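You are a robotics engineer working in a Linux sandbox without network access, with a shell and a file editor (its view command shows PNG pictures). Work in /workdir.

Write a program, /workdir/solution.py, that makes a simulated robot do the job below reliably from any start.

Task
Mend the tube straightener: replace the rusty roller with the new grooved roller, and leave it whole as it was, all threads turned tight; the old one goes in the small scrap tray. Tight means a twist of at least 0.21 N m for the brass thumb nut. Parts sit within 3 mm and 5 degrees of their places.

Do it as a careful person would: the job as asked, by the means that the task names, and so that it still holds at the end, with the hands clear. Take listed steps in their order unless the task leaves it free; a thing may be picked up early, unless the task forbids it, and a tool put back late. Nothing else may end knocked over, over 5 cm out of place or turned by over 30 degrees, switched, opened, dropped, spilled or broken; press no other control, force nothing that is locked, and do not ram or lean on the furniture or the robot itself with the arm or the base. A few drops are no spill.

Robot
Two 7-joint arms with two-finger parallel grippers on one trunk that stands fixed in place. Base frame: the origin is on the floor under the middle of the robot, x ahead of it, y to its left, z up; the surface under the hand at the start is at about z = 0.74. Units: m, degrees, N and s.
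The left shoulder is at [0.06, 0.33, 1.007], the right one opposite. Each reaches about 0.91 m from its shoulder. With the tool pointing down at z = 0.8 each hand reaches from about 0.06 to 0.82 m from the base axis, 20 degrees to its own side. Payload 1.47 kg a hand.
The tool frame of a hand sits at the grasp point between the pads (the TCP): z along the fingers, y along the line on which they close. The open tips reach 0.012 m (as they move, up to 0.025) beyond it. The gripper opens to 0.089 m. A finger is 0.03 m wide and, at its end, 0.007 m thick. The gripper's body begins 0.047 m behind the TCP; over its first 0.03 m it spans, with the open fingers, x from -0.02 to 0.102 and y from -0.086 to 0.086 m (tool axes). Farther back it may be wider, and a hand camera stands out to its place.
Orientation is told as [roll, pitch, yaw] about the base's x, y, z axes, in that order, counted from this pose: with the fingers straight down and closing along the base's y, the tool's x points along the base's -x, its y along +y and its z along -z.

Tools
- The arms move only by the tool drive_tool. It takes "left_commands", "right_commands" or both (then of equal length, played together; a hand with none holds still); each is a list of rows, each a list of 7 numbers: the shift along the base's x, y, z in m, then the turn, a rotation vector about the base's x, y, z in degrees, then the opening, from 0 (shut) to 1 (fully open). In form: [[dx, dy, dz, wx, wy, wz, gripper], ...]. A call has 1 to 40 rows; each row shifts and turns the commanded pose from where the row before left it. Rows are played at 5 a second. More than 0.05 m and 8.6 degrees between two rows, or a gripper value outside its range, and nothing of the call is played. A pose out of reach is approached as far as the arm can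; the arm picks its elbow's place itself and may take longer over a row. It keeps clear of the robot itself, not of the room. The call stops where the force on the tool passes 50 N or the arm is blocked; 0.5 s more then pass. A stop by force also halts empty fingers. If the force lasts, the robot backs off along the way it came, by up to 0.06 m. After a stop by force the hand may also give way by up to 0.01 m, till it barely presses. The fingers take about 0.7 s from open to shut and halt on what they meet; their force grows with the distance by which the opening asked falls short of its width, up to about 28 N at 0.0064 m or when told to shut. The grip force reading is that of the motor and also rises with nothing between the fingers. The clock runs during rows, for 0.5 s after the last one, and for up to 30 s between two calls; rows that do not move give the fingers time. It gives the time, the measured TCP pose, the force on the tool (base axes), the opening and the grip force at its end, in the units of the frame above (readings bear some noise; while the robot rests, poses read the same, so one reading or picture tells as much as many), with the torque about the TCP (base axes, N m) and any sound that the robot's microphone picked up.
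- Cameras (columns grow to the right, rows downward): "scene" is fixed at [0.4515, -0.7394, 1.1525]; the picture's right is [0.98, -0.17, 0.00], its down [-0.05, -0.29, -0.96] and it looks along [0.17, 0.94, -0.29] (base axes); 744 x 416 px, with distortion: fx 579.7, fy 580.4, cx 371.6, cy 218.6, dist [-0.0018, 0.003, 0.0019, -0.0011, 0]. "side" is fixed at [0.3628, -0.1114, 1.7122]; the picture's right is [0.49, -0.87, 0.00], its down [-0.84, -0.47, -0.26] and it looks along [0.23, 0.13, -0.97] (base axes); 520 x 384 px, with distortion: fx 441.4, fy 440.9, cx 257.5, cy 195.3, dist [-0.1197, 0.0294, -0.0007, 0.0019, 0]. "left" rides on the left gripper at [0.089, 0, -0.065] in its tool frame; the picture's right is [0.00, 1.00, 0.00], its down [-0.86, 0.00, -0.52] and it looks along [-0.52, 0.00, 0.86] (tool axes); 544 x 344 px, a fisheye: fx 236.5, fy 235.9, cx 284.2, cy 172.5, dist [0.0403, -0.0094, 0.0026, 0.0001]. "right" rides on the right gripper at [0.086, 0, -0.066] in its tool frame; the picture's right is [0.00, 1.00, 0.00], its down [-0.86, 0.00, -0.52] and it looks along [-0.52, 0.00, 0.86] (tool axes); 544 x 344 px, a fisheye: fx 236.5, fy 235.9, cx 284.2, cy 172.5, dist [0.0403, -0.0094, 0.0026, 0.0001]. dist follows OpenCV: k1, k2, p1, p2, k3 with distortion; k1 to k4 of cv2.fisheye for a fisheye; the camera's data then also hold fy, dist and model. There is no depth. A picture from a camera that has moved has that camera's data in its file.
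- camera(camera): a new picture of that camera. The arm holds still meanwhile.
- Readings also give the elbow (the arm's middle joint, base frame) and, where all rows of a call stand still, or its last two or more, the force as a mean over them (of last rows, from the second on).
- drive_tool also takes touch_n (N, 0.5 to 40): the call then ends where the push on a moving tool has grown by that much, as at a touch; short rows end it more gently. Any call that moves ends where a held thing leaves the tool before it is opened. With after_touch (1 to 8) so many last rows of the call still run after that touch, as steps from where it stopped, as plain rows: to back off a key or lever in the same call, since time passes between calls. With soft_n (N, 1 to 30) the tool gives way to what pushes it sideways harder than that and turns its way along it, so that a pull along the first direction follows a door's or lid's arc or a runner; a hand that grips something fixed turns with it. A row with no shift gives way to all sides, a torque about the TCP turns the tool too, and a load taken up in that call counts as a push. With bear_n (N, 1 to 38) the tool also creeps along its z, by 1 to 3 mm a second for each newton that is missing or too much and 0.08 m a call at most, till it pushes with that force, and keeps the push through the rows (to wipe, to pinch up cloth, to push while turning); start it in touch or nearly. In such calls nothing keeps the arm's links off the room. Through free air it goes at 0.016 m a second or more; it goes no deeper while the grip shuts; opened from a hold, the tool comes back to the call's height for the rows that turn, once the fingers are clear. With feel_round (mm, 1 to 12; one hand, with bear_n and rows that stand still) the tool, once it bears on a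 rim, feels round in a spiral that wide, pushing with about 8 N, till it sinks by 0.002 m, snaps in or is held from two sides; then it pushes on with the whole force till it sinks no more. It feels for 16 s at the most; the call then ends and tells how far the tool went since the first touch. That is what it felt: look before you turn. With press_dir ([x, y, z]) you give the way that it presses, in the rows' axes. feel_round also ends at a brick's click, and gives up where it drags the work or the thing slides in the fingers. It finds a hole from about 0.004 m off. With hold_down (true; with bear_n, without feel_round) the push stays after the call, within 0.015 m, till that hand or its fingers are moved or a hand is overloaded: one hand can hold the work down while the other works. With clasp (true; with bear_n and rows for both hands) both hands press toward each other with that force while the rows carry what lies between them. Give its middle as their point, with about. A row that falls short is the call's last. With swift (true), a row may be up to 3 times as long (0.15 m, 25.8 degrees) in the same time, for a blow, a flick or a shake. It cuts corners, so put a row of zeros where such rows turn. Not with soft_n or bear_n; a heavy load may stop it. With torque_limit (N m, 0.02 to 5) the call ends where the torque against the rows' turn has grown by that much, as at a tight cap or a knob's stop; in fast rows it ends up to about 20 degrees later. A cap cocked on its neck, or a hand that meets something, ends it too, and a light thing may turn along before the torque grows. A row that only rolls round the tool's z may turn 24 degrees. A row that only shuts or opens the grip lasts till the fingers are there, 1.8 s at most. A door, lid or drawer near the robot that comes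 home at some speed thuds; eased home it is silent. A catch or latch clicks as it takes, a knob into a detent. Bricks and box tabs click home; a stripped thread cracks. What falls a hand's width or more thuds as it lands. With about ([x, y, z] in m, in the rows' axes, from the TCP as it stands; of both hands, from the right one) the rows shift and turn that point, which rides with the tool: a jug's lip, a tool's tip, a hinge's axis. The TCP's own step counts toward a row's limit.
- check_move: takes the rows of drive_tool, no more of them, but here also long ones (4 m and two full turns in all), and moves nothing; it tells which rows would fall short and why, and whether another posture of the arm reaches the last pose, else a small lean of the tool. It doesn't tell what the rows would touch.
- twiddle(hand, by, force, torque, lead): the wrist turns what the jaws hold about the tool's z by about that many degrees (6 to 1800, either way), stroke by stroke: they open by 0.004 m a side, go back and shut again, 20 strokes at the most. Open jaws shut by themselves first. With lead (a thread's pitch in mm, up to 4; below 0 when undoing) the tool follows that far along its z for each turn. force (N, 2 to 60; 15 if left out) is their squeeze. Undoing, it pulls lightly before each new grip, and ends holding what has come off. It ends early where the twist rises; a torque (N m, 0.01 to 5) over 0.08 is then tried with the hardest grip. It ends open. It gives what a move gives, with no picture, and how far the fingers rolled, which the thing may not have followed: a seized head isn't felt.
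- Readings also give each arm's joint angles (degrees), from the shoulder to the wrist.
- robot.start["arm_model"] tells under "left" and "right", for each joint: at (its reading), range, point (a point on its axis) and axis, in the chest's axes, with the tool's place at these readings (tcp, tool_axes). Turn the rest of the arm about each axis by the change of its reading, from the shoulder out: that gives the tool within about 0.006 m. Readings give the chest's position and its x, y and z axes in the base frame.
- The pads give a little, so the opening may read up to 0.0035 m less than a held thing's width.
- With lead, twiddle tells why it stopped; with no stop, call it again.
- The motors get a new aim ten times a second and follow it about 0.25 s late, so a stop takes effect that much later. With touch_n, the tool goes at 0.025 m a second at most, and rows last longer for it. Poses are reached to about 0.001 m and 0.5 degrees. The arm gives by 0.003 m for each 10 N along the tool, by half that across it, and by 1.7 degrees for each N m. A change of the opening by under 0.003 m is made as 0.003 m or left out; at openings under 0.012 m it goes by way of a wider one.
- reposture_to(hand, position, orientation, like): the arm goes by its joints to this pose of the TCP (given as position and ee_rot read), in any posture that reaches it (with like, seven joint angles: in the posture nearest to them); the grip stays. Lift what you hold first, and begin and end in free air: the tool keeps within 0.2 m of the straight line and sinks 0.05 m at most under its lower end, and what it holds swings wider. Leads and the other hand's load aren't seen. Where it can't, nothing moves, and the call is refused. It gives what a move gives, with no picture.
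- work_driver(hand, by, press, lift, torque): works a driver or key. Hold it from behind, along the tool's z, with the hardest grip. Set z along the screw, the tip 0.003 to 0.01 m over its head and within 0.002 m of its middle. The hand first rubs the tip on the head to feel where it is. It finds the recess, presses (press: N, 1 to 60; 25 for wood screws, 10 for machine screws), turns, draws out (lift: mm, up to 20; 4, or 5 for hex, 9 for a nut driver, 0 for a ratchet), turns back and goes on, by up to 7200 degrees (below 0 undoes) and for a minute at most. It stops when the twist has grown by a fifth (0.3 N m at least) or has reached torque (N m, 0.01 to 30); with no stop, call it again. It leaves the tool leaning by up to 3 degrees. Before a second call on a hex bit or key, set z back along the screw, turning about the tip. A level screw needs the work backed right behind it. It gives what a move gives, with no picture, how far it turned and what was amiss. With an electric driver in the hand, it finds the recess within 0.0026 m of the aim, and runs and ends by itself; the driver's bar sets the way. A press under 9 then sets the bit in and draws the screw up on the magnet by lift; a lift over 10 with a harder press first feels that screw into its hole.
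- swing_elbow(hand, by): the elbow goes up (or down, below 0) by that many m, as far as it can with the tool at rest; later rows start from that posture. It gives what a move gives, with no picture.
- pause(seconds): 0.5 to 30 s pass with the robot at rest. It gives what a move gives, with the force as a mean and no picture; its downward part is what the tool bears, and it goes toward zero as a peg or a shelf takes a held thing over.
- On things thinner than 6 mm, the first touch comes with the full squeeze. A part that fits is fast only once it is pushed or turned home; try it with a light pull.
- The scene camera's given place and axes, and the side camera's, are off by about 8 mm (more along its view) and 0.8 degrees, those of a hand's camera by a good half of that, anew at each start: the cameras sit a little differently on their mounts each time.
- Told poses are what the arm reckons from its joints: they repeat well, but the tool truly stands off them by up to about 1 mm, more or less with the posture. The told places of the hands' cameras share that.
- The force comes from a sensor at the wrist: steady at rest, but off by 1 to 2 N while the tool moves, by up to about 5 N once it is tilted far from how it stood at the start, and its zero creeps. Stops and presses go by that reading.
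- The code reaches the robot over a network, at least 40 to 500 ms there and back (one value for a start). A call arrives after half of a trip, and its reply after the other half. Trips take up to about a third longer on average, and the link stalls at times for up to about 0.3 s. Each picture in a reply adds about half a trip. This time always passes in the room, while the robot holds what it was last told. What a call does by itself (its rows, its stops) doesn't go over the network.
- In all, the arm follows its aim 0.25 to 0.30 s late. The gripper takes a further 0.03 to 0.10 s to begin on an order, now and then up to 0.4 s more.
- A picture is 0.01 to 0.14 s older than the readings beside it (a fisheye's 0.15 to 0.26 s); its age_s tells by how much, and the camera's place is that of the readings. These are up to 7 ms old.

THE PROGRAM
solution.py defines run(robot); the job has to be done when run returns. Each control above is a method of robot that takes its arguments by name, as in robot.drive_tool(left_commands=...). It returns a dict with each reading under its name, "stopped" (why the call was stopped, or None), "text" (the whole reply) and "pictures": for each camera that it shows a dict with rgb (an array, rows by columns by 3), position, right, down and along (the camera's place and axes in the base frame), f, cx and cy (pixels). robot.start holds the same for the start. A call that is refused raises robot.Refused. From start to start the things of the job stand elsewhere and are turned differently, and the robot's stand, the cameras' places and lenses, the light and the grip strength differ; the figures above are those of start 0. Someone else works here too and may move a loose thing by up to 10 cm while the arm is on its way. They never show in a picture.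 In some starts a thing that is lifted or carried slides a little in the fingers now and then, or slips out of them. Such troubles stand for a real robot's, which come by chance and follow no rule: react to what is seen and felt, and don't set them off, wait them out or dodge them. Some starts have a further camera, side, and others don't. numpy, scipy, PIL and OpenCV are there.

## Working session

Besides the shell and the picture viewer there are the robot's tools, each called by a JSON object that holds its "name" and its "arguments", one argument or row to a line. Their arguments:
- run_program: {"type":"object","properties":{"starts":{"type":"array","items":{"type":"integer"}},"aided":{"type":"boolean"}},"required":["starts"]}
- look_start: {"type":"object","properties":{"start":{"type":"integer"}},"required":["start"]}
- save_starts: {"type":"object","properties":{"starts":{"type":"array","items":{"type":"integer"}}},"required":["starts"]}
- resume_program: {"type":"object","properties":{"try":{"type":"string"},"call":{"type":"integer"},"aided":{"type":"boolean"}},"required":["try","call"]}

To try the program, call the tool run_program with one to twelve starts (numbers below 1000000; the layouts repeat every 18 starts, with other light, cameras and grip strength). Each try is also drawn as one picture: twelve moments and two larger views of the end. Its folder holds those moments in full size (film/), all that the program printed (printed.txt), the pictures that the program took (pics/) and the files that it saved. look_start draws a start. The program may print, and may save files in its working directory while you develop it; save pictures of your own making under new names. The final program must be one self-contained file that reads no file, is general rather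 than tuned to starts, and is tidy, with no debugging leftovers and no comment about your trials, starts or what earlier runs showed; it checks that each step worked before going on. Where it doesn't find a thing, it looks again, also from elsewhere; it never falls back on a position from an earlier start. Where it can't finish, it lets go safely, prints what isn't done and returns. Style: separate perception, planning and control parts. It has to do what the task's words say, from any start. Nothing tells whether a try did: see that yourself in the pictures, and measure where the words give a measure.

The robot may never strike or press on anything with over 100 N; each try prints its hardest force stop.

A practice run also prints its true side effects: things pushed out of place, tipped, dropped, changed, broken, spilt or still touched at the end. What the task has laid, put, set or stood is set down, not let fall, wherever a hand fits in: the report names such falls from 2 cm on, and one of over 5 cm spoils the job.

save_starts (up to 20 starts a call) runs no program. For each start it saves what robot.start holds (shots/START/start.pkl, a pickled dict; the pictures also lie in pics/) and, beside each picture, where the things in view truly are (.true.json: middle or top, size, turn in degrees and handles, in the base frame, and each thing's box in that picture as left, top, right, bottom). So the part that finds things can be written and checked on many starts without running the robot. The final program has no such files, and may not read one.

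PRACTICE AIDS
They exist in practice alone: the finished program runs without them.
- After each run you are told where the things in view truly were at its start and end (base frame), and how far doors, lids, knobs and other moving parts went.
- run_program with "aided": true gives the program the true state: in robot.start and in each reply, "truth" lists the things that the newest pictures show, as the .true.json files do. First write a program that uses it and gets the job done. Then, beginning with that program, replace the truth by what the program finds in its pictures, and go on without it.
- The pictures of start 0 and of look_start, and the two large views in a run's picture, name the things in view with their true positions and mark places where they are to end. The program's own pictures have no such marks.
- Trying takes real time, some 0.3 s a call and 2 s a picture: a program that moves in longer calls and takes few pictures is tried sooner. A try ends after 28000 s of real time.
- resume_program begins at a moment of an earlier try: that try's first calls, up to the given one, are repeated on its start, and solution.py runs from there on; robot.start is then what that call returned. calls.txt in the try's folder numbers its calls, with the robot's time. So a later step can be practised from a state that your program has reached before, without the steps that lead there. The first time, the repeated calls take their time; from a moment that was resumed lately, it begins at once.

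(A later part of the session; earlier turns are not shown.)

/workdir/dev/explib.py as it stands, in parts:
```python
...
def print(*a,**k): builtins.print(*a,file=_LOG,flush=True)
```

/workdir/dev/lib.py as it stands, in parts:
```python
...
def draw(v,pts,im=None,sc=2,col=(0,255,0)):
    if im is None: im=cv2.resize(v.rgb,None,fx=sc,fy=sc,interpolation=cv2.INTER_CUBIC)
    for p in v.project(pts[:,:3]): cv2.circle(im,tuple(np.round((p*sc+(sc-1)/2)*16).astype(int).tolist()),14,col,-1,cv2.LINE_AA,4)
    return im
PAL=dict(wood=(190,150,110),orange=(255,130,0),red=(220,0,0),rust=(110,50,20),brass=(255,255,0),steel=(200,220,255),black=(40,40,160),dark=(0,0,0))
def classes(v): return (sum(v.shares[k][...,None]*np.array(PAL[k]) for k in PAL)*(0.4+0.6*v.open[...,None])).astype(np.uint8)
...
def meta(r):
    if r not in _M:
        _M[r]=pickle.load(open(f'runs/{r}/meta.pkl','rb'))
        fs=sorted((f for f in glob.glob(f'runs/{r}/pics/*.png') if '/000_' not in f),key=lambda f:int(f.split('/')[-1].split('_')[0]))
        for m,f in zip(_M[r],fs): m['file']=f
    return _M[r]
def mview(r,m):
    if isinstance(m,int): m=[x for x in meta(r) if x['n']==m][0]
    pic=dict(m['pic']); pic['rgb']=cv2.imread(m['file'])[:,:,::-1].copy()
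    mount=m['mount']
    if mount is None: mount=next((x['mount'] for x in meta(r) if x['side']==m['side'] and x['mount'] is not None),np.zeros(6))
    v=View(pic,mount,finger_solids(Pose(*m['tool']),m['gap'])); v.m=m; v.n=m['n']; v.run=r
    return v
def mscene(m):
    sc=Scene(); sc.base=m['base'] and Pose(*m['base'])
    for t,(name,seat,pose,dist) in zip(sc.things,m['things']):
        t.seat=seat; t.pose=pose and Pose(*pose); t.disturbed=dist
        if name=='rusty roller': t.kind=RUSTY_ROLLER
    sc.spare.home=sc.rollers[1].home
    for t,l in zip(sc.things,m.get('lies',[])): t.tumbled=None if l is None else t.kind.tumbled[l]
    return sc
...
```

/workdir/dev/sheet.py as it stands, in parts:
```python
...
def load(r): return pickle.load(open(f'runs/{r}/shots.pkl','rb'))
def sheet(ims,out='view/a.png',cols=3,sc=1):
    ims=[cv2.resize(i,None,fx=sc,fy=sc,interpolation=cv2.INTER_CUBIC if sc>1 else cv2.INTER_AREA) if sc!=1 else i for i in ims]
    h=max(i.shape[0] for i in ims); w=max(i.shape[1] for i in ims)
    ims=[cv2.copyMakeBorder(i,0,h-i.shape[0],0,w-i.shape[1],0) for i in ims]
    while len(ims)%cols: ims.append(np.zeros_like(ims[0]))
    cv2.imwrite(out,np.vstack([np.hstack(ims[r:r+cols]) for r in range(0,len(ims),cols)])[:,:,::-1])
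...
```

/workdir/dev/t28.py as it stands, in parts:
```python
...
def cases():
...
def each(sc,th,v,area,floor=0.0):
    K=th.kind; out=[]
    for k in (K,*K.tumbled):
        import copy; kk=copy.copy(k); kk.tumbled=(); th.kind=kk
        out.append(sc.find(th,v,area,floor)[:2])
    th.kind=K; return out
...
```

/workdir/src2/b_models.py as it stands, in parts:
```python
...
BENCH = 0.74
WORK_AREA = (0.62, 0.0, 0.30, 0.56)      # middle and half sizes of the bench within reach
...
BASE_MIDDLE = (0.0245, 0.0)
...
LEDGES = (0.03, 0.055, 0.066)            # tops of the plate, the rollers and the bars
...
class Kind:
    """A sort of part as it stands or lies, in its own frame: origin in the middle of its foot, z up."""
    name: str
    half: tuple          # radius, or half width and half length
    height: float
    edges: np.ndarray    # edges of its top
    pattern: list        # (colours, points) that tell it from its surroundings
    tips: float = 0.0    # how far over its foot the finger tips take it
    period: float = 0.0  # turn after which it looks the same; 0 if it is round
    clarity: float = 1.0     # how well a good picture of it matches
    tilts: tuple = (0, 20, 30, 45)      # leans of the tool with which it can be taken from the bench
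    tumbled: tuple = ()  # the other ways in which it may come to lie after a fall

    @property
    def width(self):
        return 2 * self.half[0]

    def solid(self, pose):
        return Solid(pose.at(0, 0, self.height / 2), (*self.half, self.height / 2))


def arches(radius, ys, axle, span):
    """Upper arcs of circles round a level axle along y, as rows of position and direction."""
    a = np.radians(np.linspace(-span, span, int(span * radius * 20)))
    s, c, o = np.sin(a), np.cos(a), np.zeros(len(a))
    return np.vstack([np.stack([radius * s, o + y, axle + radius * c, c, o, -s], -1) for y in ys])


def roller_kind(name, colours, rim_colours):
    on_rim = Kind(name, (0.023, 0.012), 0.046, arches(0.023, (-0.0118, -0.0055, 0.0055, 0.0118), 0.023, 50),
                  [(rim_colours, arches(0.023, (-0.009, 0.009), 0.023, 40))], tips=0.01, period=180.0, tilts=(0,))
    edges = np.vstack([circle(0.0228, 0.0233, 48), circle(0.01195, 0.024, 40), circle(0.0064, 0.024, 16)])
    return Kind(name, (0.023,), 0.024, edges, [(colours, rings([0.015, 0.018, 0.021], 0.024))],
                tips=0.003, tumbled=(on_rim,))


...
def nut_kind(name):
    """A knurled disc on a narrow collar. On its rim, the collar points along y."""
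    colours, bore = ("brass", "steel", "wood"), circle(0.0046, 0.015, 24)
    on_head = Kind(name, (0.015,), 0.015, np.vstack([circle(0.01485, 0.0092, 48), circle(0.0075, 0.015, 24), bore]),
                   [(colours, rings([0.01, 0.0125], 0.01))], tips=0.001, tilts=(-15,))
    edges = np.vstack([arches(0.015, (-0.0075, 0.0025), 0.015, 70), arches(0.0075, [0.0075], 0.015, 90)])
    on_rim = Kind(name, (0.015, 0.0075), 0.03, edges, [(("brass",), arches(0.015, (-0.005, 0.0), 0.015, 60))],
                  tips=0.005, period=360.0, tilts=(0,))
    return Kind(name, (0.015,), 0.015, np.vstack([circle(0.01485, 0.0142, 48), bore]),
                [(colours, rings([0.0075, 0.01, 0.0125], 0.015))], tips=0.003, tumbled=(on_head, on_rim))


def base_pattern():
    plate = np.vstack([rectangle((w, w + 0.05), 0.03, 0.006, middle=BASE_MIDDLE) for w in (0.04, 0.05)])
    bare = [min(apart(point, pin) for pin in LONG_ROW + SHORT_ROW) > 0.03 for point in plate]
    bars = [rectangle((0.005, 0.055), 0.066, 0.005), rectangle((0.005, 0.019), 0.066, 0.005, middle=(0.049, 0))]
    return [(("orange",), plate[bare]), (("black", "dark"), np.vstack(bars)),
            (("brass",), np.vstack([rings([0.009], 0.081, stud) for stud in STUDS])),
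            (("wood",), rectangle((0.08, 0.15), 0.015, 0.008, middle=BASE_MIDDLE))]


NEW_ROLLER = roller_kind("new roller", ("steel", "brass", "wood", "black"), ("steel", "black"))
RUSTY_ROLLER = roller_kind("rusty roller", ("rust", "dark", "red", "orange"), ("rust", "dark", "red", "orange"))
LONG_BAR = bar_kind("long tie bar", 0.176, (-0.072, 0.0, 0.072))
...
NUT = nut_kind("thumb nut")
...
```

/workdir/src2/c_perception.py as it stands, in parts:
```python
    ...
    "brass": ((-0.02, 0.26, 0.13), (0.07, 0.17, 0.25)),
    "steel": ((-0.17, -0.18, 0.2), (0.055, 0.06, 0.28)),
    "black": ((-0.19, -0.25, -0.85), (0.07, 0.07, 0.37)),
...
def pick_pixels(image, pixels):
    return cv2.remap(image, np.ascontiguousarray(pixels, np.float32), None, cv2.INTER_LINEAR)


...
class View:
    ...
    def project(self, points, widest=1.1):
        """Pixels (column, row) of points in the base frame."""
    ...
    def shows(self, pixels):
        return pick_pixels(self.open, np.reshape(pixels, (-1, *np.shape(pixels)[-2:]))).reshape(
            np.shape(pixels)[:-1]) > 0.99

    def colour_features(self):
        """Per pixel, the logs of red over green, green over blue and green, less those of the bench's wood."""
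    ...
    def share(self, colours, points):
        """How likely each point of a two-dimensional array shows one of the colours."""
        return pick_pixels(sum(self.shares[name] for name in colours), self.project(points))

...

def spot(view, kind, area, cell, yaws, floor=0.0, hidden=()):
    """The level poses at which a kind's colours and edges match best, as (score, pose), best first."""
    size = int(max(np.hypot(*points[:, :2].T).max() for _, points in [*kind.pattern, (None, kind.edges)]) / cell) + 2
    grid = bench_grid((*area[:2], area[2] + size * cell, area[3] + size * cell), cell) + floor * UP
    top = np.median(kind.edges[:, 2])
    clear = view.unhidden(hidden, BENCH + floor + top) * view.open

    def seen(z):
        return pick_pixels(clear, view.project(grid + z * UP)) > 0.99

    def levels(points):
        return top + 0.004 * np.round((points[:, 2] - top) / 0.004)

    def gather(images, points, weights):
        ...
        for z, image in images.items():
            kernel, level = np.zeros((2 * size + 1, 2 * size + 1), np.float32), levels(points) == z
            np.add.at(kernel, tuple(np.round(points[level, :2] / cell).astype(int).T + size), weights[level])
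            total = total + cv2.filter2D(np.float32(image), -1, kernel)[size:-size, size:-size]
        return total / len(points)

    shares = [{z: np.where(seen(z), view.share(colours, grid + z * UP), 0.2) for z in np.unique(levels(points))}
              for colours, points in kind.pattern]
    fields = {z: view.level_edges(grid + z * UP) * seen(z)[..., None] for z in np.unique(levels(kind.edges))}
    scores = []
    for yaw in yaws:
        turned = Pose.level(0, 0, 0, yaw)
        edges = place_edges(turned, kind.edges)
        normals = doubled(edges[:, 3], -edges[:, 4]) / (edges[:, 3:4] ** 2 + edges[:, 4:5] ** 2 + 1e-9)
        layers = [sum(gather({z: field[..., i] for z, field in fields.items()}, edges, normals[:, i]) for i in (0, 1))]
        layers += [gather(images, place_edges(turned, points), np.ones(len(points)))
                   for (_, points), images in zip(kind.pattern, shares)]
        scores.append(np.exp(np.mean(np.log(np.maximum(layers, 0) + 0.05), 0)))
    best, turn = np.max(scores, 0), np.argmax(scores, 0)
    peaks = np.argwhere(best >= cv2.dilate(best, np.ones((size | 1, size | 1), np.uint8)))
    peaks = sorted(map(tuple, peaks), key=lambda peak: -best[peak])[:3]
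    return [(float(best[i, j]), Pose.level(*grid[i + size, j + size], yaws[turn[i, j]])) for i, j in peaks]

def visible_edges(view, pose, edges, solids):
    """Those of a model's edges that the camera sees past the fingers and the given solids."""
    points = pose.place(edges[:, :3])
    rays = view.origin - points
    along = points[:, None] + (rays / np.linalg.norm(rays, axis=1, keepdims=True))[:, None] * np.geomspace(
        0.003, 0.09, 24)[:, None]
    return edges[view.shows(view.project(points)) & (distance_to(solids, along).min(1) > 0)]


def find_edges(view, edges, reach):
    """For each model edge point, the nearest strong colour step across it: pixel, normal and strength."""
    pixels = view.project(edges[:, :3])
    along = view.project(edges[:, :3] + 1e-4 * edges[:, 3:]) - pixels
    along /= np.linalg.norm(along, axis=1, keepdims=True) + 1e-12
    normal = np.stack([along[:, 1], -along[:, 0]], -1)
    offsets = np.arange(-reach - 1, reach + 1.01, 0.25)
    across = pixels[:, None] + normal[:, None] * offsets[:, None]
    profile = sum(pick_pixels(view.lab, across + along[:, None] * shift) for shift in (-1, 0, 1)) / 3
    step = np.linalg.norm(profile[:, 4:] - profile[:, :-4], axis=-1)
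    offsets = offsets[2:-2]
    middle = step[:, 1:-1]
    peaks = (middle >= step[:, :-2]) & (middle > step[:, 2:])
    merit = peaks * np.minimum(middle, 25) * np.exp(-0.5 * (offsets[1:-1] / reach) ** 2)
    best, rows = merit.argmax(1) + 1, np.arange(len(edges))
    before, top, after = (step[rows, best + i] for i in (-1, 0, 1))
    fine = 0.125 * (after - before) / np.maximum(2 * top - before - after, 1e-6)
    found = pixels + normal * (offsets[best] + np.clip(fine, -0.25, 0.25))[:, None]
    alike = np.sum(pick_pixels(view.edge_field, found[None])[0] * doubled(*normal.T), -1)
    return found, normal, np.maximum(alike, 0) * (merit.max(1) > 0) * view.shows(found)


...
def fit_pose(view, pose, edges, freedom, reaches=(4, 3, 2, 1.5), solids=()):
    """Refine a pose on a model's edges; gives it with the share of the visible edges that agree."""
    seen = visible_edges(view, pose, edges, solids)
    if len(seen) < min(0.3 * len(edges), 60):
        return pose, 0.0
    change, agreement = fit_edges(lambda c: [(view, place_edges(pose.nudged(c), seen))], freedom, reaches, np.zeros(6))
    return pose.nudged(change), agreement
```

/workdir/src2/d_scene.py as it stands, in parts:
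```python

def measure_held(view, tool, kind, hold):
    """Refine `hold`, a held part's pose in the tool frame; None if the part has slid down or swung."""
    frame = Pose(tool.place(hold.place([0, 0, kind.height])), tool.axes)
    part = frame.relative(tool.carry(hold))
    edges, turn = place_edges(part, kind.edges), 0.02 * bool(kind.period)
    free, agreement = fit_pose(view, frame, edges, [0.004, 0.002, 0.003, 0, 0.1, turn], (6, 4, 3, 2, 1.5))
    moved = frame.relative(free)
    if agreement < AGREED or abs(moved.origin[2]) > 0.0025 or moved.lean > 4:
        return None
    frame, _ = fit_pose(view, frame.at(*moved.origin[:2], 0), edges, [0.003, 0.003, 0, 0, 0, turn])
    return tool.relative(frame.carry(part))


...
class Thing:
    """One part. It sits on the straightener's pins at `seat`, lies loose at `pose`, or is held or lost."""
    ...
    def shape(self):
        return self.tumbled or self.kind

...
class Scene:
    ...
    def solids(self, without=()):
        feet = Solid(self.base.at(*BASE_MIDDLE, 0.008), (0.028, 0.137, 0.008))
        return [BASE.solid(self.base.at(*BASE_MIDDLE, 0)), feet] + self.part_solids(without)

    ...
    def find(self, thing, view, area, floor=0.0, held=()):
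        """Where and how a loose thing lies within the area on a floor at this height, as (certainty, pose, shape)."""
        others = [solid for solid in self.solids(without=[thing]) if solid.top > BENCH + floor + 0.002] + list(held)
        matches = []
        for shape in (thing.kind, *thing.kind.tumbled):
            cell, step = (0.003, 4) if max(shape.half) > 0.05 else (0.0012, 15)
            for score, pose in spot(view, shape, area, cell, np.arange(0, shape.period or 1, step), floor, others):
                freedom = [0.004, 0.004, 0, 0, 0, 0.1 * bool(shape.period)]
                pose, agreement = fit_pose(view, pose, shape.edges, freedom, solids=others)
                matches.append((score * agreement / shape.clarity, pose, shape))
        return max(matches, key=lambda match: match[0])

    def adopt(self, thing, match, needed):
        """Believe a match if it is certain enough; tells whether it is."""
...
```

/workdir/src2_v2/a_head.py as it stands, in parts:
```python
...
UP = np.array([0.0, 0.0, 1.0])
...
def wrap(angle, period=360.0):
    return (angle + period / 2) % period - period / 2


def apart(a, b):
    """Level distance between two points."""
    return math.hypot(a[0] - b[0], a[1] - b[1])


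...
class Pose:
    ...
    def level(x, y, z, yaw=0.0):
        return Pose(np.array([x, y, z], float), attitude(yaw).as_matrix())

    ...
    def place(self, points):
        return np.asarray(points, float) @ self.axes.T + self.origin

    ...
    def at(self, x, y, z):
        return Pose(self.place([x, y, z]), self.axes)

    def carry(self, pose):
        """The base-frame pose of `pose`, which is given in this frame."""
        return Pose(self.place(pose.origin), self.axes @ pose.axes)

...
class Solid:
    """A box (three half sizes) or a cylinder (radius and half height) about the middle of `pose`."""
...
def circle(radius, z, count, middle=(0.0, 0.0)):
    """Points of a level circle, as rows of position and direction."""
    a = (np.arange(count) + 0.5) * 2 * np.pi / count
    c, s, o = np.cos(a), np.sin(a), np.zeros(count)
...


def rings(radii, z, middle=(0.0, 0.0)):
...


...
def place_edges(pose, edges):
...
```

View /workdir/view/a.png

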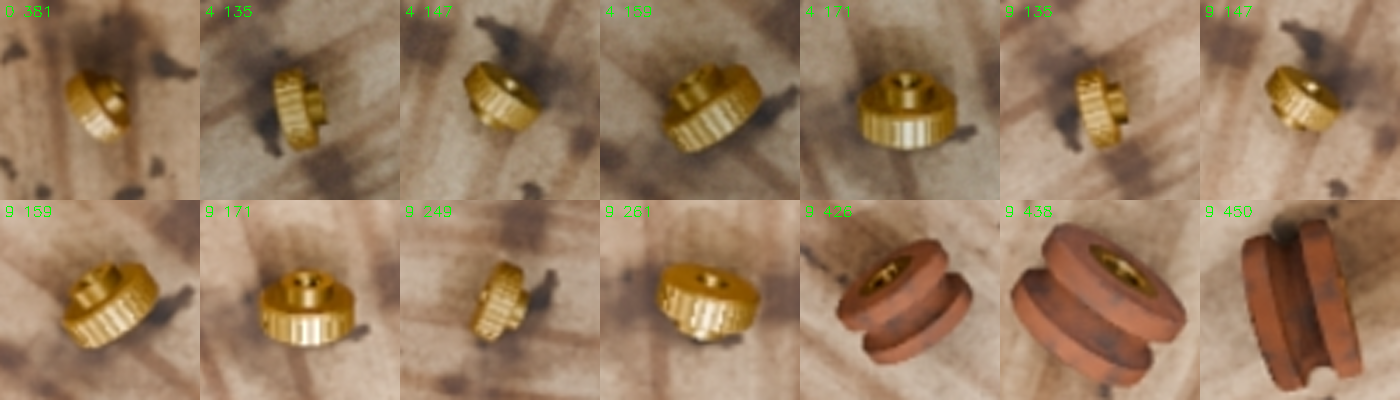

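```bash
cd /workdir && cat > dev/t29.py <<'EOF'
exec(open('dev/t28.py').read().split("if __name__")[0])
RIM=Rotation.from_euler('x',-90,degrees=True).as_matrix()
def wheel(R): return Pose(np.array([0,0,R]),RIM)
C=[c for c in cases() if c[2]['tilt']<120 and c[0]!='bar']
pickle.dump([(k,v.run,v.n,t) for k,v,t,_,_ in C],open('/tmp/C.pkl','wb'))
def true_yaw(v,t): return t['yaw']+180+180*(v.run=='019_start9' and 230<v.n<280)
# nut variants
for name,(r,yd,bore,lower) in {'a':(.0148,.0048,1,1),'b':(.015,.0044,1,1),'c':(.0145,.005,1,1),'nobore':(.0148,.0048,0,1)}.items():
    W=wheel(.015); e=[circle(r,-yd,48),circle(r,yd,48),circle(.0073,.01,32)]+[circle(.0046,z,24) for z in(-.005,.01)]*bore
    E=place_edges(W,np.vstack(e)); body=[Solid(W,(.0146,.0047)),Solid(W.at(0,0,.005),(.0072,.0048))]
    out=[]
    for key,v,t,sc,th in C:
        if key!='nut': continue
        p0=Pose.level(*t['centre'][:2],BENCH,true_yaw(v,t)).at(0,-.0025,0); res=[]
        for flip in (0,180):
            p=Pose.level(*(p0.origin+[.001,-.001,0]),p0.yaw+flip+4)
            p,a=fit_pose(v,p,E,[.004,.004,0,0,0,.1],solids=[Solid(p.carry(s.pose),s.half) for s in body]); res+=[a,1e3*apart(p.origin,p0.origin)]
        out.append(res)
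    out=np.array(out); print(name,'true',np.percentile(out[:,0],[0,10,50,100]),'err',np.percentile(out[:,1],[50,100]),'margin',np.sort(out[:,0]-out[:,2])[[0,1,2,3,5,8,15]])
for key0 in('roller','rusty'):
  for name,(r,yo,yi,span,full) in {'old':(.023,.0118,.0055,50,0),'b':(.0228,.0113,.006,60,0),'c':(.0228,.0113,.005,60,0),'d':(.023,.011,.0065,60,0),'e':(.0225,.0115,.0055,70,0),'f':(.0228,.0113,.0058,0,1)}.items():
    W=wheel(.023); E=arches(r,(-yo,-yi,yi,yo),.023,span) if not full else place_edges(W,np.vstack([circle(r,y,60) for y in(-yo,-yi,yi,yo)]+[circle(.0064,y,16) for y in(-.012,.012)]))
    body=[Solid(W.at(0,0,y),(.0226,.0026)) for y in(-.0086,.0086)]+[Solid(W,(.017,.011))] if full else []
    out=[]
    for key,v,t,sc,th in C:
        if key!=key0: continue
        p0=Pose.level(*t['centre'][:2],BENCH,t['yaw']); p=Pose.level(*(p0.origin+[.001,-.001,0]),p0.yaw+4)
        p,a=fit_pose(v,p,E,[.004,.004,0,0,0,.1],solids=[Solid(p.carry(s.pose),s.half) for s in body]); out.append([a,1e3*apart(p.origin,p0.origin)])
    out=np.array(out); print(key0,name,np.percentile(out[:,0],[0,10,50,100]),'err',np.percentile(out[:,1],[50,100]))
EOF
python dev/t29.py
```

```text
a true [0.38 0.42 0.48 0.67] err [1.29 3.45] margin [-0.09  0.01  0.02  0.04  0.1   0.11  0.13]
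b true [0.37 0.4  0.47 0.62] err [1.18 4.39] margin [-0.11  0.01  0.02  0.05  0.09  0.11  0.12]
c true [0.39 0.42 0.49 0.68] err [1.34 3.41] margin [-0.07  0.01  0.03  0.08  0.1   0.1   0.13]
nobore true [0.43 0.47 0.54 0.61] err [1.43 3.29] margin [-0.06 -0.05 -0.04  0.01  0.06  0.09  0.13]
roller old [0.43 0.46 0.52 0.58] err [0.87 3.91]
roller b [0.3  0.31 0.37 0.43] err [0.97 2.08]
roller c [0.53 0.54 0.59 0.65] err [0.98 1.53]
roller d [0.23 0.25 0.29 0.36] err [1.18 2.54]
roller e [0.44 0.46 0.51 0.58] err [1.25 3.08]
roller f [0.31 0.32 0.39 0.44] err [0.71 1.84]
rusty old [0.46 0.49 0.58 0.66] err [1.36 3.18]
rusty b [0.38 0.4  0.44 0.6 ] err [1.06 2.1 ]
rusty c [0.54 0.57 0.62 0.68] err [0.88 1.57]
rusty d [0.29 0.31 0.34 0.46] err [1.35 3.28]
rusty e [0.47 0.47 0.58 0.66] err [0.85 1.33]
rusty f [0.38 0.38 0.55 0.62] err [0.95 1.46]
```

```bash
cd /workdir && python - <<'EOF'
exec(open('dev/edit.py').read()) if False else None
open('dev/edit.py','w').write('''def edit(p,*pairs):
    s=open(p).read()
    for a,b in pairs:
        assert s.count(a)==1,(p,a,s.count(a)); s=s.replace(a,b)
    open(p,'w').write(s)
def between(p,a,b):
    s=open(p).read(); return s[s.index(a):s.index(b)] if b else s[s.index(a):]
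''')
exec(open('dev/edit.py').read())
p='src2/b_models.py'
edit(p,('arches(0.023, (-0.0118, -0.0055, 0.0055, 0.0118), 0.023, 50)','arches(0.0228, (-0.0113, -0.0048, 0.0048, 0.0113), 0.023, 60)'),
('arches(0.023, (-0.009, 0.009), 0.023, 40)','arches(0.023, (-0.008, 0.008), 0.023, 40)'),
('    edges: np.ndarray    # edges of its top\n','    edges: np.ndarray    # edges that show from above\n'),
('    clarity: float','    body: tuple = ()     # solids within it that hide some of its edges\n    clarity: float'),
(between(p,'    colours, bore = ','    return Kind(name, (0.015,), 0.015, np.vstack([circle(0.01485, 0.0142'),'''    colours, bore = ("brass", "steel", "wood"), circle(0.0046, 0.015, 24)
    on_head = Kind(name, (0.015,), 0.015, np.vstack([circle(0.01485, 0.0092, 48), circle(0.0075, 0.01, 40), bore]),
                   [(colours, rings([0.01, 0.0125], 0.01))], tips=0.001, tilts=(-15,),
                   body=(Solid(Pose.level(0, 0, 0.0125), (0.0074, 0.0025)),))
    axle = Pose(0.015 * UP, Rotation.from_euler("x", -90, degrees=True).as_matrix())
    edges = np.vstack([circle(0.0145, -0.005, 48), circle(0.0145, 0.005, 48), circle(0.0073, 0.01, 32),
                       circle(0.0046, -0.005, 24), circle(0.0046, 0.01, 24)])
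    on_rim = Kind(name, (0.015, 0.01), 0.03, place_edges(axle, edges),
                  [(("brass",), arches(0.015, (-0.0025, 0.0025), 0.015, 60))], tips=0.005, period=360.0, tilts=(0,),
                  body=(Solid(axle, (0.0143, 0.0047)), Solid(axle.at(0, 0, 0.005), (0.0072, 0.0048))))
'''))
edit('src2/c_perception.py',('''    top = np.median(kind.edges[:, 2])
''','''    upper = kind.edges[kind.edges[:, 2] > 0.6 * kind.height]
    top = np.median(upper[:, 2])
'''),('np.unique(levels(kind.edges))','np.unique(levels(upper))'),('edges = place_edges(turned, kind.edges)\n        normals','edges = place_edges(turned, upper)\n        normals'),
('''def measure_held''','''XX''') if False else ('def find_edges','def find_edges'))
p='src2/d_scene.py'
edit(p,(between(p,'            for score, pose in spot(view, shape','        return max(matches, key=lambda match: match[0])\n\n    def adopt'),'''            yaws = np.arange(0, min(shape.period, 180) or 1, step)
            for score, rough in spot(view, shape, area, cell, yaws, floor, others):
                for turn in np.arange(0, shape.period or 1, 180):
                    pose, agreement = fit_standing(view, Pose.level(*rough.origin, rough.yaw + turn), shape, others)
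                    matches.append((score * agreement / shape.clarity, pose, shape))
'''),('''

def measure_held''','''

def fit_standing(view, pose, kind, solids):
    """Refine the pose of a part that stands on a level floor, among other solids."""
    body = [Solid(pose.carry(solid.pose), solid.half) for solid in kind.body]
    return fit_pose(view, pose, kind.edges, [0.004, 0.004, 0, 0, 0, 0.1 * bool(kind.period)], solids=solids + body)


def measure_held'''))
EOF
cat > dev/t30.py <<'EOF'
exec(open('dev/t28.py').read().split("if __name__")[0])
def upright(N=5):
  for r in sorted(os.listdir('runs')):
    if r[:3] not in('016','017'): continue
    k=0
    for m in meta(r)[10:]:
        if m['load'] is not None or not m['truth']: continue
        for t in m['truth']:
            if 'nut' in t['name'] and t['tilt']<5 and t['centre'][2]<.75 and k<N and apart(t['centre'],m['pic']['position'])<.13:
                v=mview(r,m); p=v.project(np.array(t['centre']))
                if not v.shows(p[None,None])[0,0]: continue
                sc=mscene(m); th=min([x for x in sc.things if x.kind is NUT and not x.seat],key=lambda x:apart(x.pose.origin,t['centre']) if x.pose else 0)
                if len(visible_edges(v,Pose.level(*t['centre'][:2],BENCH),NUT.edges,sc.solids([th])))<60: continue
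                k+=1; yield 'nut',v,t,sc,th
if __name__=='__main__':
  A=[c for c in cases() if c[0]=='nut' and c[2]['tilt']>150]; B=list(upright(3)); print(len(A),len(B))
  H=NUT.tumbled[0]; rim,bore=circle(0.01485, 0.0092, 48),circle(0.0046, 0.015, 24)
  for name,e in {'base':[rim,circle(.0075,.01,40),bore],'both':[rim,circle(.0075,.01,40),circle(.0073,.0148,24),bore],'top':[rim,circle(.0073,.0148,24),bore],'none':[rim,bore],'base8':[rim,circle(.0078,.01,60),bore]}.items():
    H.edges=np.vstack(e); keep=NUT.tumbled; NUT.tumbled=(H,)
    for lab,S in(('down',A),('up',B)):
        o=np.array([[c for c,p in each(sc,th,v,(*t['centre'][:2],.012,.012))] for _,v,t,sc,th in S])
        print(name,lab,'upright',np.percentile(o[:,0],[0,50,100]),'head',np.percentile(o[:,1],[0,50,100]),'head-upright',np.percentile(o[:,1]-o[:,0],[0,5,50,95,100]))
    NUT.tumbled=keep
EOF
python dev/t30.py
```

```text
25 55
base down upright [0.38 0.47 0.61] head [0.48 0.56 0.69] head-upright [-0.06 -0.03  0.1   0.24  0.29]
base up upright [0.57 0.77 0.96] head [0.26 0.43 0.61] head-upright [-0.5  -0.48 -0.39 -0.11 -0.01]
both down upright [0.38 0.47 0.61] head [0.41 0.47 0.56] head-upright [-0.14 -0.1   0.01  0.14  0.17]
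both up upright [0.57 0.77 0.96] head [0.22 0.32 0.47] head-upright [-0.59 -0.57 -0.48 -0.25 -0.18]
top down upright [0.38 0.47 0.61] head [0.48 0.57 0.65] head-upright [-0.03  0.01  0.09  0.19  0.22]
top up upright [0.57 0.77 0.96] head [0.25 0.4  0.6 ] head-upright [-0.53 -0.49 -0.4  -0.11 -0.02]
none down upright [0.38 0.47 0.61] head [0.63 0.73 0.85] head-upright [0.11 0.13 0.25 0.41 0.42]
none up upright [0.57 0.77 0.96] head [0.4  0.63 0.91] head-upright [-0.35 -0.3  -0.19  0.14  0.29]
base8 down upright [0.38 0.47 0.61] head [0.42 0.5  0.65] head-upright [-0.11 -0.08  0.04  0.21  0.27]
base8 up upright [0.57 0.77 0.96] head [0.23 0.36 0.47] head-upright [-0.55 -0.53 -0.46 -0.24 -0.19]
```

```bash
cd /workdir && cat > dev/t31.py <<'EOF'
exec(open('dev/t30.py').read().split("if __name__=='__main__':\n  A")[0])
A=[c for c in cases() if c[0]=='nut' and c[2]['tilt']>150]; B=list(upright(3))
H=NUT.tumbled[0]; rim,bore=circle(0.01485, 0.0092, 48),circle(0.0046, 0.015, 24); NUT.tumbled=(H,)
H.edges=np.vstack([rim,circle(.0073,.0148,24),bore]); ims=[]
for lab,S in(('down',A),('up',B)):
    rows=[]
    for _,v,t,sc,th in S:
        (c0,p0),(c1,p1)=each(sc,th,v,(*t['centre'][:2],.012,.012)); d=v.origin-t['centre']; ang=math.degrees(math.atan2(np.hypot(*d[:2]),d[2]))
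        rows.append((c1-c0,c0,c1,ang,np.linalg.norm(d),v,p1))
    rows.sort(key=lambda r:r[0]*(1 if lab=='down' else -1))
    for r in rows[:5]+rows[-1:]:
        print(lab,np.array(r[:5]),r[5].run,r[5].n); v=r[5]; c=v.project(r[6].origin+.012*UP); h=26; k=8
        im=draw(v,place_edges(r[6],H.edges),sc=k); im=cv2.copyMakeBorder(im,*[h*k]*4,0)[int(c[1]*k):int(c[1]*k)+2*h*k,int(c[0]*k):int(c[0]*k)+2*h*k]
        ims.append(tag(cv2.resize(im,(250,250),interpolation=cv2.INTER_AREA),lab))
sheet(ims,'view/a.png',cols=6)
EOF
python dev/t31.py
```

```text
down [-0.03  0.61  0.57 18.99  0.25] 019_start4 190
down [ 0.01  0.47  0.48 18.42  0.2 ] 019_start4 218
down [ 0.02  0.5   0.52 18.83  0.2 ] 019_start4 210
down [ 0.02  0.48  0.51 18.92  0.25] 019_start4 198
down [ 0.03  0.57  0.6  20.7   0.24] 019_start9 190
down [ 0.22  0.43  0.65 22.8   0.2 ] 017_start43 423
up [-0.02  0.62  0.6   3.79  0.2 ] 016_start50 265
up [-0.08  0.67  0.59  4.14  0.2 ] 016_start50 273
up [-0.1   0.68  0.58  4.34  0.24] 017_start43 367
up [-0.11  0.59  0.48  6.59  0.2 ] 016_start47 245
up [-0.16  0.58  0.42 13.21  0.19] 016_start52 265
up [-0.53  0.78  0.25 29.72  0.22] 017_start45 329
```

View /workdir/view/a.png

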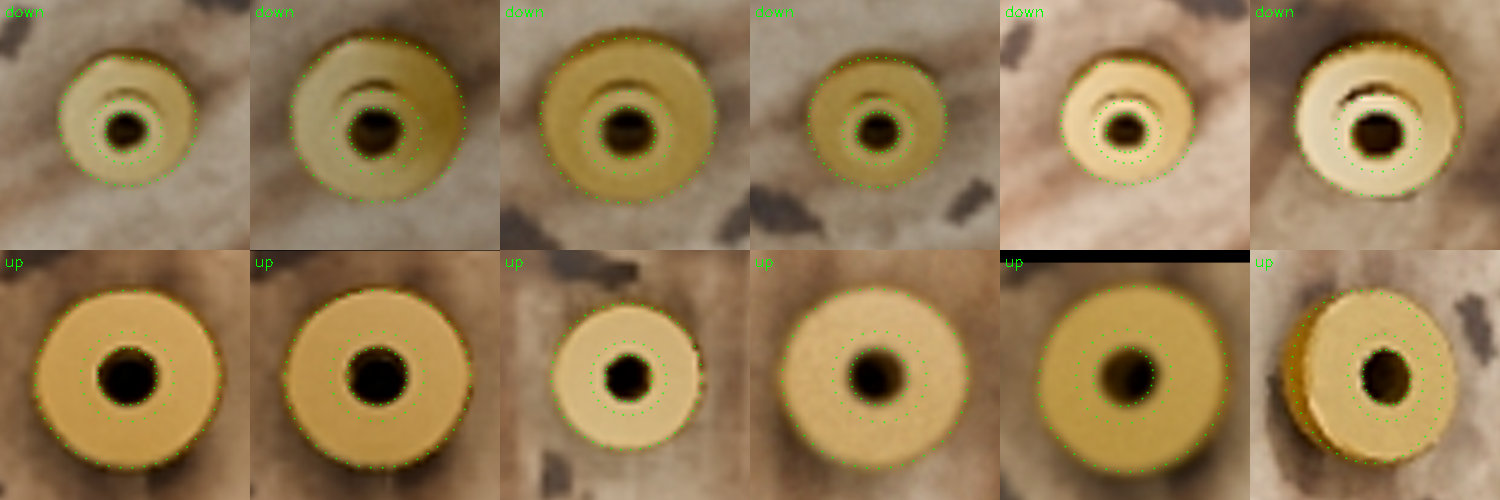

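```bash
cd /workdir && python - <<'EOF'
exec(open('dev/edit.py').read())
p='src2/b_models.py'
edit(p,(between(p,'    on_head = Kind','    axle = Pose'),'''    on_head = Kind(name, (0.015,), 0.015, np.vstack([circle(0.01485, 0.0092, 48), bore]),
                   [(colours, rings([0.01, 0.0125], 0.01))], tips=0.001, tilts=(-15,))
'''))
edit('src2/c_perception.py',('kind.edges[:, 2] > 0.6 * kind.height','kind.edges[:, 2] > 0.55 * kind.height'))
EOF
cat > dev/t32.py <<'EOF'
exec(open('dev/t28.py').read().split("if __name__")[0])
import collections
R=collections.defaultdict(list)
if sys.argv[1]=='true':
  for key,v,t,sc,th in cases():
    res=each(sc,th,v,(*t['centre'][:2],.05,.05)); i=1 if t['tilt']>150 else -1; c,p=res[i]
    ty=t['yaw']+180+180*(v.run=='019_start9' and 230<v.n<280)
    R[key,i].append((c,c-max(x for j,(x,_) in enumerate(res) if j!=i%len(res)),1e3*apart(p.origin,t['centre']),abs(wrap(p.yaw-ty,360 if key=='nut' else 180))*(i<0)*(key!='bar')))
  for k,a in R.items(): print(k,len(a),'cert',np.percentile([x[0] for x in a],[0,10,50,100]),'margin',np.percentile([x[1] for x in a],[0,10,50]),'err',np.percentile([x[2] for x in a],[50,100]),'dyaw',np.sort([x[3] for x in a])[-4:])
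else:
  for r in [r for r in sorted(os.listdir('runs')) if r[:3] in('016','017') and r[-2:] not in('43','57','60')]:
    for m in [m for m in meta(r)[10:] if m['load'] is None and all(t[1] or t[2] for t in m['things'])][int(sys.argv[2])::9][:2]:
        v=mview(r,m); sc=mscene(m)
        for K in(NUT,NEW_ROLLER,RUSTY_ROLLER,LONG_BAR):
            th=Thing(K); t0=time.time()
            for i,(c,p) in enumerate(each(sc,th,v,WORK_AREA)): R[K.name,i,'bench'].append((c,r,m['n'],p.origin))
            R[K.name,9,'time'].append((time.time()-t0,r,0,0))
            for f in LEDGES:
                for i,(c,p) in enumerate(each(sc,th,v,(*sc.base.place([*BASE_MIDDLE,0])[:2],.12,.12),f)): R[K.name,i,'ledge'].append((c,r,m['n'],p.origin))
  for k,a in R.items():
      a.sort(key=lambda x:-x[0]); print(k,len(a),np.array([x[0] for x in a[:4]+[a[len(a)//2]]]),*a[0][1:])
EOF
python dev/t32.py true & (timeout 570 python dev/t32.py false 1 > /tmp/f1.txt); wait; cat /tmp/f1.txt
```

```text
('bar', -1) 6 cert [0.57 0.6  0.65 0.74] margin [0.47 0.47 0.5 ] err [1.33 1.52] dyaw [0. 0. 0. 0.]
('nut', -1) 32 cert [0.11 0.13 0.24 0.38] margin [-0.11 -0.01  0.06] err [2.49 8.59] dyaw [ 85.8  176.52 178.22 179.81]
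('nut', 1) 25 cert [0.63 0.65 0.73 0.85] margin [0.11 0.16 0.25] err [2.34 3.99] dyaw [0. 0. 0. 0.]
('roller', -1) 13 cert [0.32 0.38 0.43 0.52] margin [0.25 0.3  0.36] err [1.09 3.4 ] dyaw [0.62 0.84 0.94 1.19]
('rusty', -1) 11 cert [0.34 0.41 0.45 0.52] margin [0.27 0.29 0.37] err [0.89 1.76] dyaw [0.46 0.5  0.61 0.62]
```

```bash
cd /workdir && cat > dev/t33.py <<'EOF'
exec(open('dev/t28.py').read().split("if __name__")[0])
C=[(k,mview(r,n),t) for k,r,n,t in pickle.load(open('/tmp/C.pkl','rb')) if k=='nut']; K=NUT.tumbled[-1]; ims=[]; F=[]
for i,(k,v,t) in enumerate(C):
    ty=t['yaw']+180+180*(v.run=='019_start9' and 230<v.n<280); p0=Pose.level(*t['centre'][:2],BENCH,ty).at(0,-.0025,0)
    p,a=fit_standing(v,p0,K,[]); pts=p.place(np.array([[r*math.cos(b),y,.015+r*math.sin(b)] for r in(.004,.008,.012) for b in np.arange(0,6.28,.5) for y in(-.004,0,.004)]))
    F.append(pick_pixels(v.colour_features(),v.project(pts[None]))[0])
    s=spot(v,K,(*p.origin[:2],.03,.03),.0012,np.arange(0,180,15))
    if i%2==0: print(v.n,'a %.2f'%a,'spot',['%.2f/%.0f/%.0f'%(x,1e3*apart(q.origin,p.origin),wrap(q.yaw-p.yaw,180)) for x,q in s[:2]],{c:round(float(v.share((c,),pts[None]).mean()),2) for c in('brass','orange','wood','rust','dark')})
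    if i%5==0:
        c=v.project(p.origin+.015*UP); h=30
        for im in(v.rgb,classes(v)): ims.append(cv2.resize(cv2.copyMakeBorder(im,h,h,h,h,0)[int(c[1]):int(c[1])+2*h,int(c[0]):int(c[0])+2*h],(180,180),interpolation=cv2.INTER_NEAREST))
print(np.percentile(np.vstack(F),[5,16,50,84,95],axis=0)); sheet(ims,'view/a.png',cols=8)
EOF
python dev/t33.py
```

```text
381 a 0.42 spot ['0.39/2/-7', '0.36/17/-22'] {'brass': 0.4, 'orange': 0.22, 'wood': 0.17, 'rust': 0.0, 'dark': 0.13}
389 a 0.41 spot ['0.48/3/9', '0.26/22/-36'] {'brass': 0.41, 'orange': 0.18, 'wood': 0.15, 'rust': 0.01, 'dark': 0.17}
135 a 0.52 spot ['0.56/1/1', '0.17/42/-74'] {'brass': 0.71, 'orange': 0.19, 'wood': 0.02, 'rust': 0.0, 'dark': 0.05}
143 a 0.62 spot ['0.59/0/0', '0.19/35/-75'] {'brass': 0.72, 'orange': 0.18, 'wood': 0.01, 'rust': 0.01, 'dark': 0.05}
151 a 0.47 spot ['0.43/2/1', '0.16/31/-59'] {'brass': 0.56, 'orange': 0.16, 'wood': 0.09, 'rust': 0.0, 'dark': 0.13}
159 a 0.43 spot ['0.51/2/1', '0.19/38/-89'] {'brass': 0.51, 'orange': 0.21, 'wood': 0.04, 'rust': 0.0, 'dark': 0.18}
167 a 0.49 spot ['0.46/3/1', '0.18/38/-74'] {'brass': 0.44, 'orange': 0.22, 'wood': 0.09, 'rust': 0.0, 'dark': 0.18}
131 a 0.52 spot ['0.44/2/1', '0.20/40/-74'] {'brass': 0.41, 'orange': 0.28, 'wood': 0.12, 'rust': 0.01, 'dark': 0.13}
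139 a 0.60 spot ['0.50/0/-1', '0.20/32/-76'] {'brass': 0.45, 'orange': 0.22, 'wood': 0.15, 'rust': 0.0, 'dark': 0.12}
147 a 0.41 spot ['0.48/0/1', '0.18/42/-59'] {'brass': 0.49, 'orange': 0.2, 'wood': 0.13, 'rust': 0.01, 'dark': 0.13}
155 a 0.67 spot ['0.58/3/1', '0.19/39/-59'] {'brass': 0.74, 'orange': 0.17, 'wood': 0.02, 'rust': 0.01, 'dark': 0.05}
163 a 0.48 spot ['0.55/4/2', '0.17/42/-73'] {'brass': 0.68, 'orange': 0.21, 'wood': 0.01, 'rust': 0.0, 'dark': 0.06}
171 a 0.51 spot ['0.38/10/75', '0.37/12/-90'] {'brass': 0.34, 'orange': 0.27, 'wood': 0.09, 'rust': 0.0, 'dark': 0.21}
245 a 0.46 spot ['0.51/5/-1', '0.19/37/-76'] {'brass': 0.5, 'orange': 0.23, 'wood': 0.11, 'rust': 0.01, 'dark': 0.11}
253 a 0.39 spot ['0.63/3/-0', '0.25/28/-75'] {'brass': 0.69, 'orange': 0.2, 'wood': 0.04, 'rust': 0.0, 'dark': 0.04}
261 a 0.52 spot ['0.41/5/-2', '0.27/21/-2'] {'brass': 0.37, 'orange': 0.24, 'wood': 0.13, 'rust': 0.0, 'dark': 0.19}
[[-0.05  0.07 -0.71]
 [-0.01  0.2  -0.5 ]
 [ 0.07  0.5  -0.09]
 [ 0.21  1.3   0.15]
 [ 0.28  1.79  0.24]]
```

View /workdir/view/a.png

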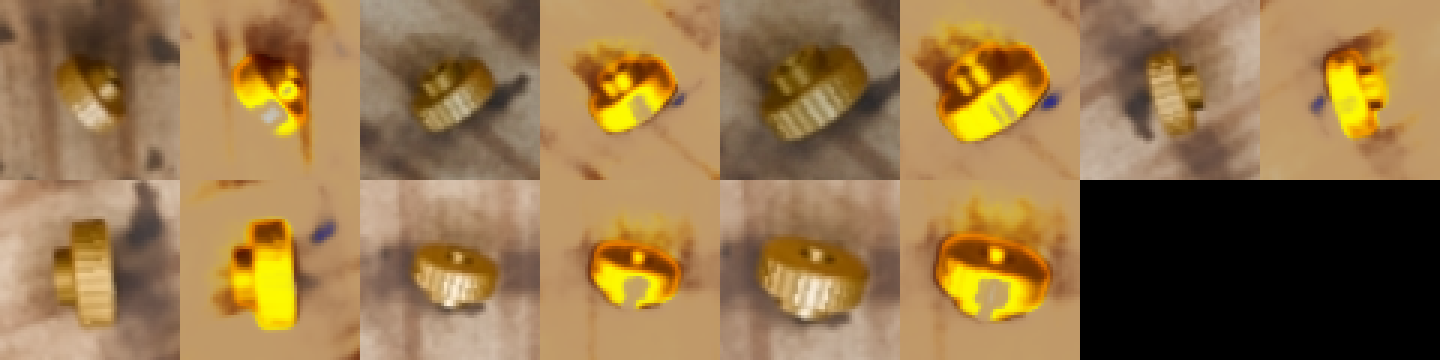

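```bash
cd /workdir && python - <<'EOF'
exec(open('dev/edit.py').read())
p='src2/b_models.py'
edit(p,('colours, bore = ("brass", "steel", "wood")','colours, bore = ("brass", "gold", "steel", "wood")'),
('''    on_rim = Kind(name, (0.015, 0.01), 0.03, place_edges(axle, edges),
                  [(("brass",), arches(0.015, (-0.0025, 0.0025), 0.015, 60))], tips''','''    inside = place_edges(axle, np.vstack([rings([0.007, 0.013], z) for z in (-0.004, 0.004)]))
    on_rim = Kind(name, (0.015, 0.01), 0.03, place_edges(axle, edges), [(("brass", "gold"), inside)],
                  tips'''),
('(("brass",), np.vstack([rings([0.009]','(("brass", "gold"), np.vstack([rings([0.009]'),
('"steel", "brass", "wood", "black")','"steel", "brass", "gold", "wood", "black")'))
edit('src2/c_perception.py',('''    "steel": ((''','''    "gold": ((0.12, 0.95, -0.3), (0.1, 0.42, 0.28)),
    "steel": (('''))
EOF
sed -i 's/brass=(255,255,0),/brass=(255,255,0),gold=(0,200,0),/' dev/lib.py
cat > dev/t34.py <<'EOF'
exec(open('dev/t28.py').read().split("if __name__")[0])
C=[(k,mview(r,n),t) for k,r,n,t in pickle.load(open('/tmp/C.pkl','rb')) if k=='nut']; K=NUT.tumbled[-1]; src=open('src2/c_perception.py').read()
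for frac in(.55,.75,0.):
 exec(src[src.index('def spot'):src.index('def visible_edges')].replace('0.55 *','%f *'%frac))
 for reaches in((4,3,2,1.5),(6,4,3,2,1.5)):
  rows=[]
  for i,(k,v,t) in enumerate(C):
    ty=t['yaw']+180+180*(v.run=='019_start9' and 230<v.n<280); p0=Pose.level(*t['centre'][:2],BENCH,ty).at(0,-.0025,0)
    s=spot(v,K,(*p0.origin[:2],.04,.04),.0012,np.arange(0,180,15)); res=[]
    for sc,q in s:
        for turn in(0,180):
            p=Pose.level(*q.origin,q.yaw+turn); body=[Solid(p.carry(b.pose),b.half) for b in K.body]
            p,a=fit_pose(v,p,K.edges,[.004,.004,0,0,0,.1],reaches,body); res.append((sc*a,sc,a,1e3*apart(p.origin,p0.origin),abs(wrap(p.yaw-ty))))
    rows.append(max(res)+(max([r[0] for r in res if r[3]>15]+[0]),))
  r=np.array(rows); print(frac,reaches,'cert',np.percentile(r[:,0],[0,10,50,100]),'spot',np.percentile(r[:,1],[0,50]),'err',np.percentile(r[:,3],[50,100]),'dyaw',np.sort(r[:,4])[-5:].round(),'false',r[:,5].max().round(2))
EOF
python dev/t34.py
```

```text
0.55 (4, 3, 2, 1.5) cert [0.12 0.15 0.28 0.41] spot [0.5  0.59] err [ 1.57 11.66] dyaw [  9. 167. 176. 176. 178.] false 0.07
0.55 (6, 4, 3, 2, 1.5) cert [0.12 0.22 0.28 0.41] spot [0.5  0.59] err [ 1.52 11.66] dyaw [  3.   6.   8. 167. 176.] false 0.08
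0.75 (4, 3, 2, 1.5) cert [0.26 0.29 0.37 0.54] spot [0.57 0.75] err [1.22 3.5 ] dyaw [  2.   2.   3.   3. 180.] false 0.09
0.75 (6, 4, 3, 2, 1.5) cert [0.26 0.28 0.37 0.54] spot [0.57 0.75] err [1.31 3.68] dyaw [  3.   3.   3.   8. 180.] false 0.09
0.0 (4, 3, 2, 1.5) cert [0.06 0.09 0.16 0.39] spot [0.37 0.48] err [ 2.68 14.49] dyaw [ 88.  97.  97. 153. 158.] false 0.08
0.0 (6, 4, 3, 2, 1.5) cert [0.07 0.09 0.2  0.4 ] spot [0.37 0.48] err [ 2.37 14.99] dyaw [ 97. 116. 154. 156. 161.] false 0.08
```

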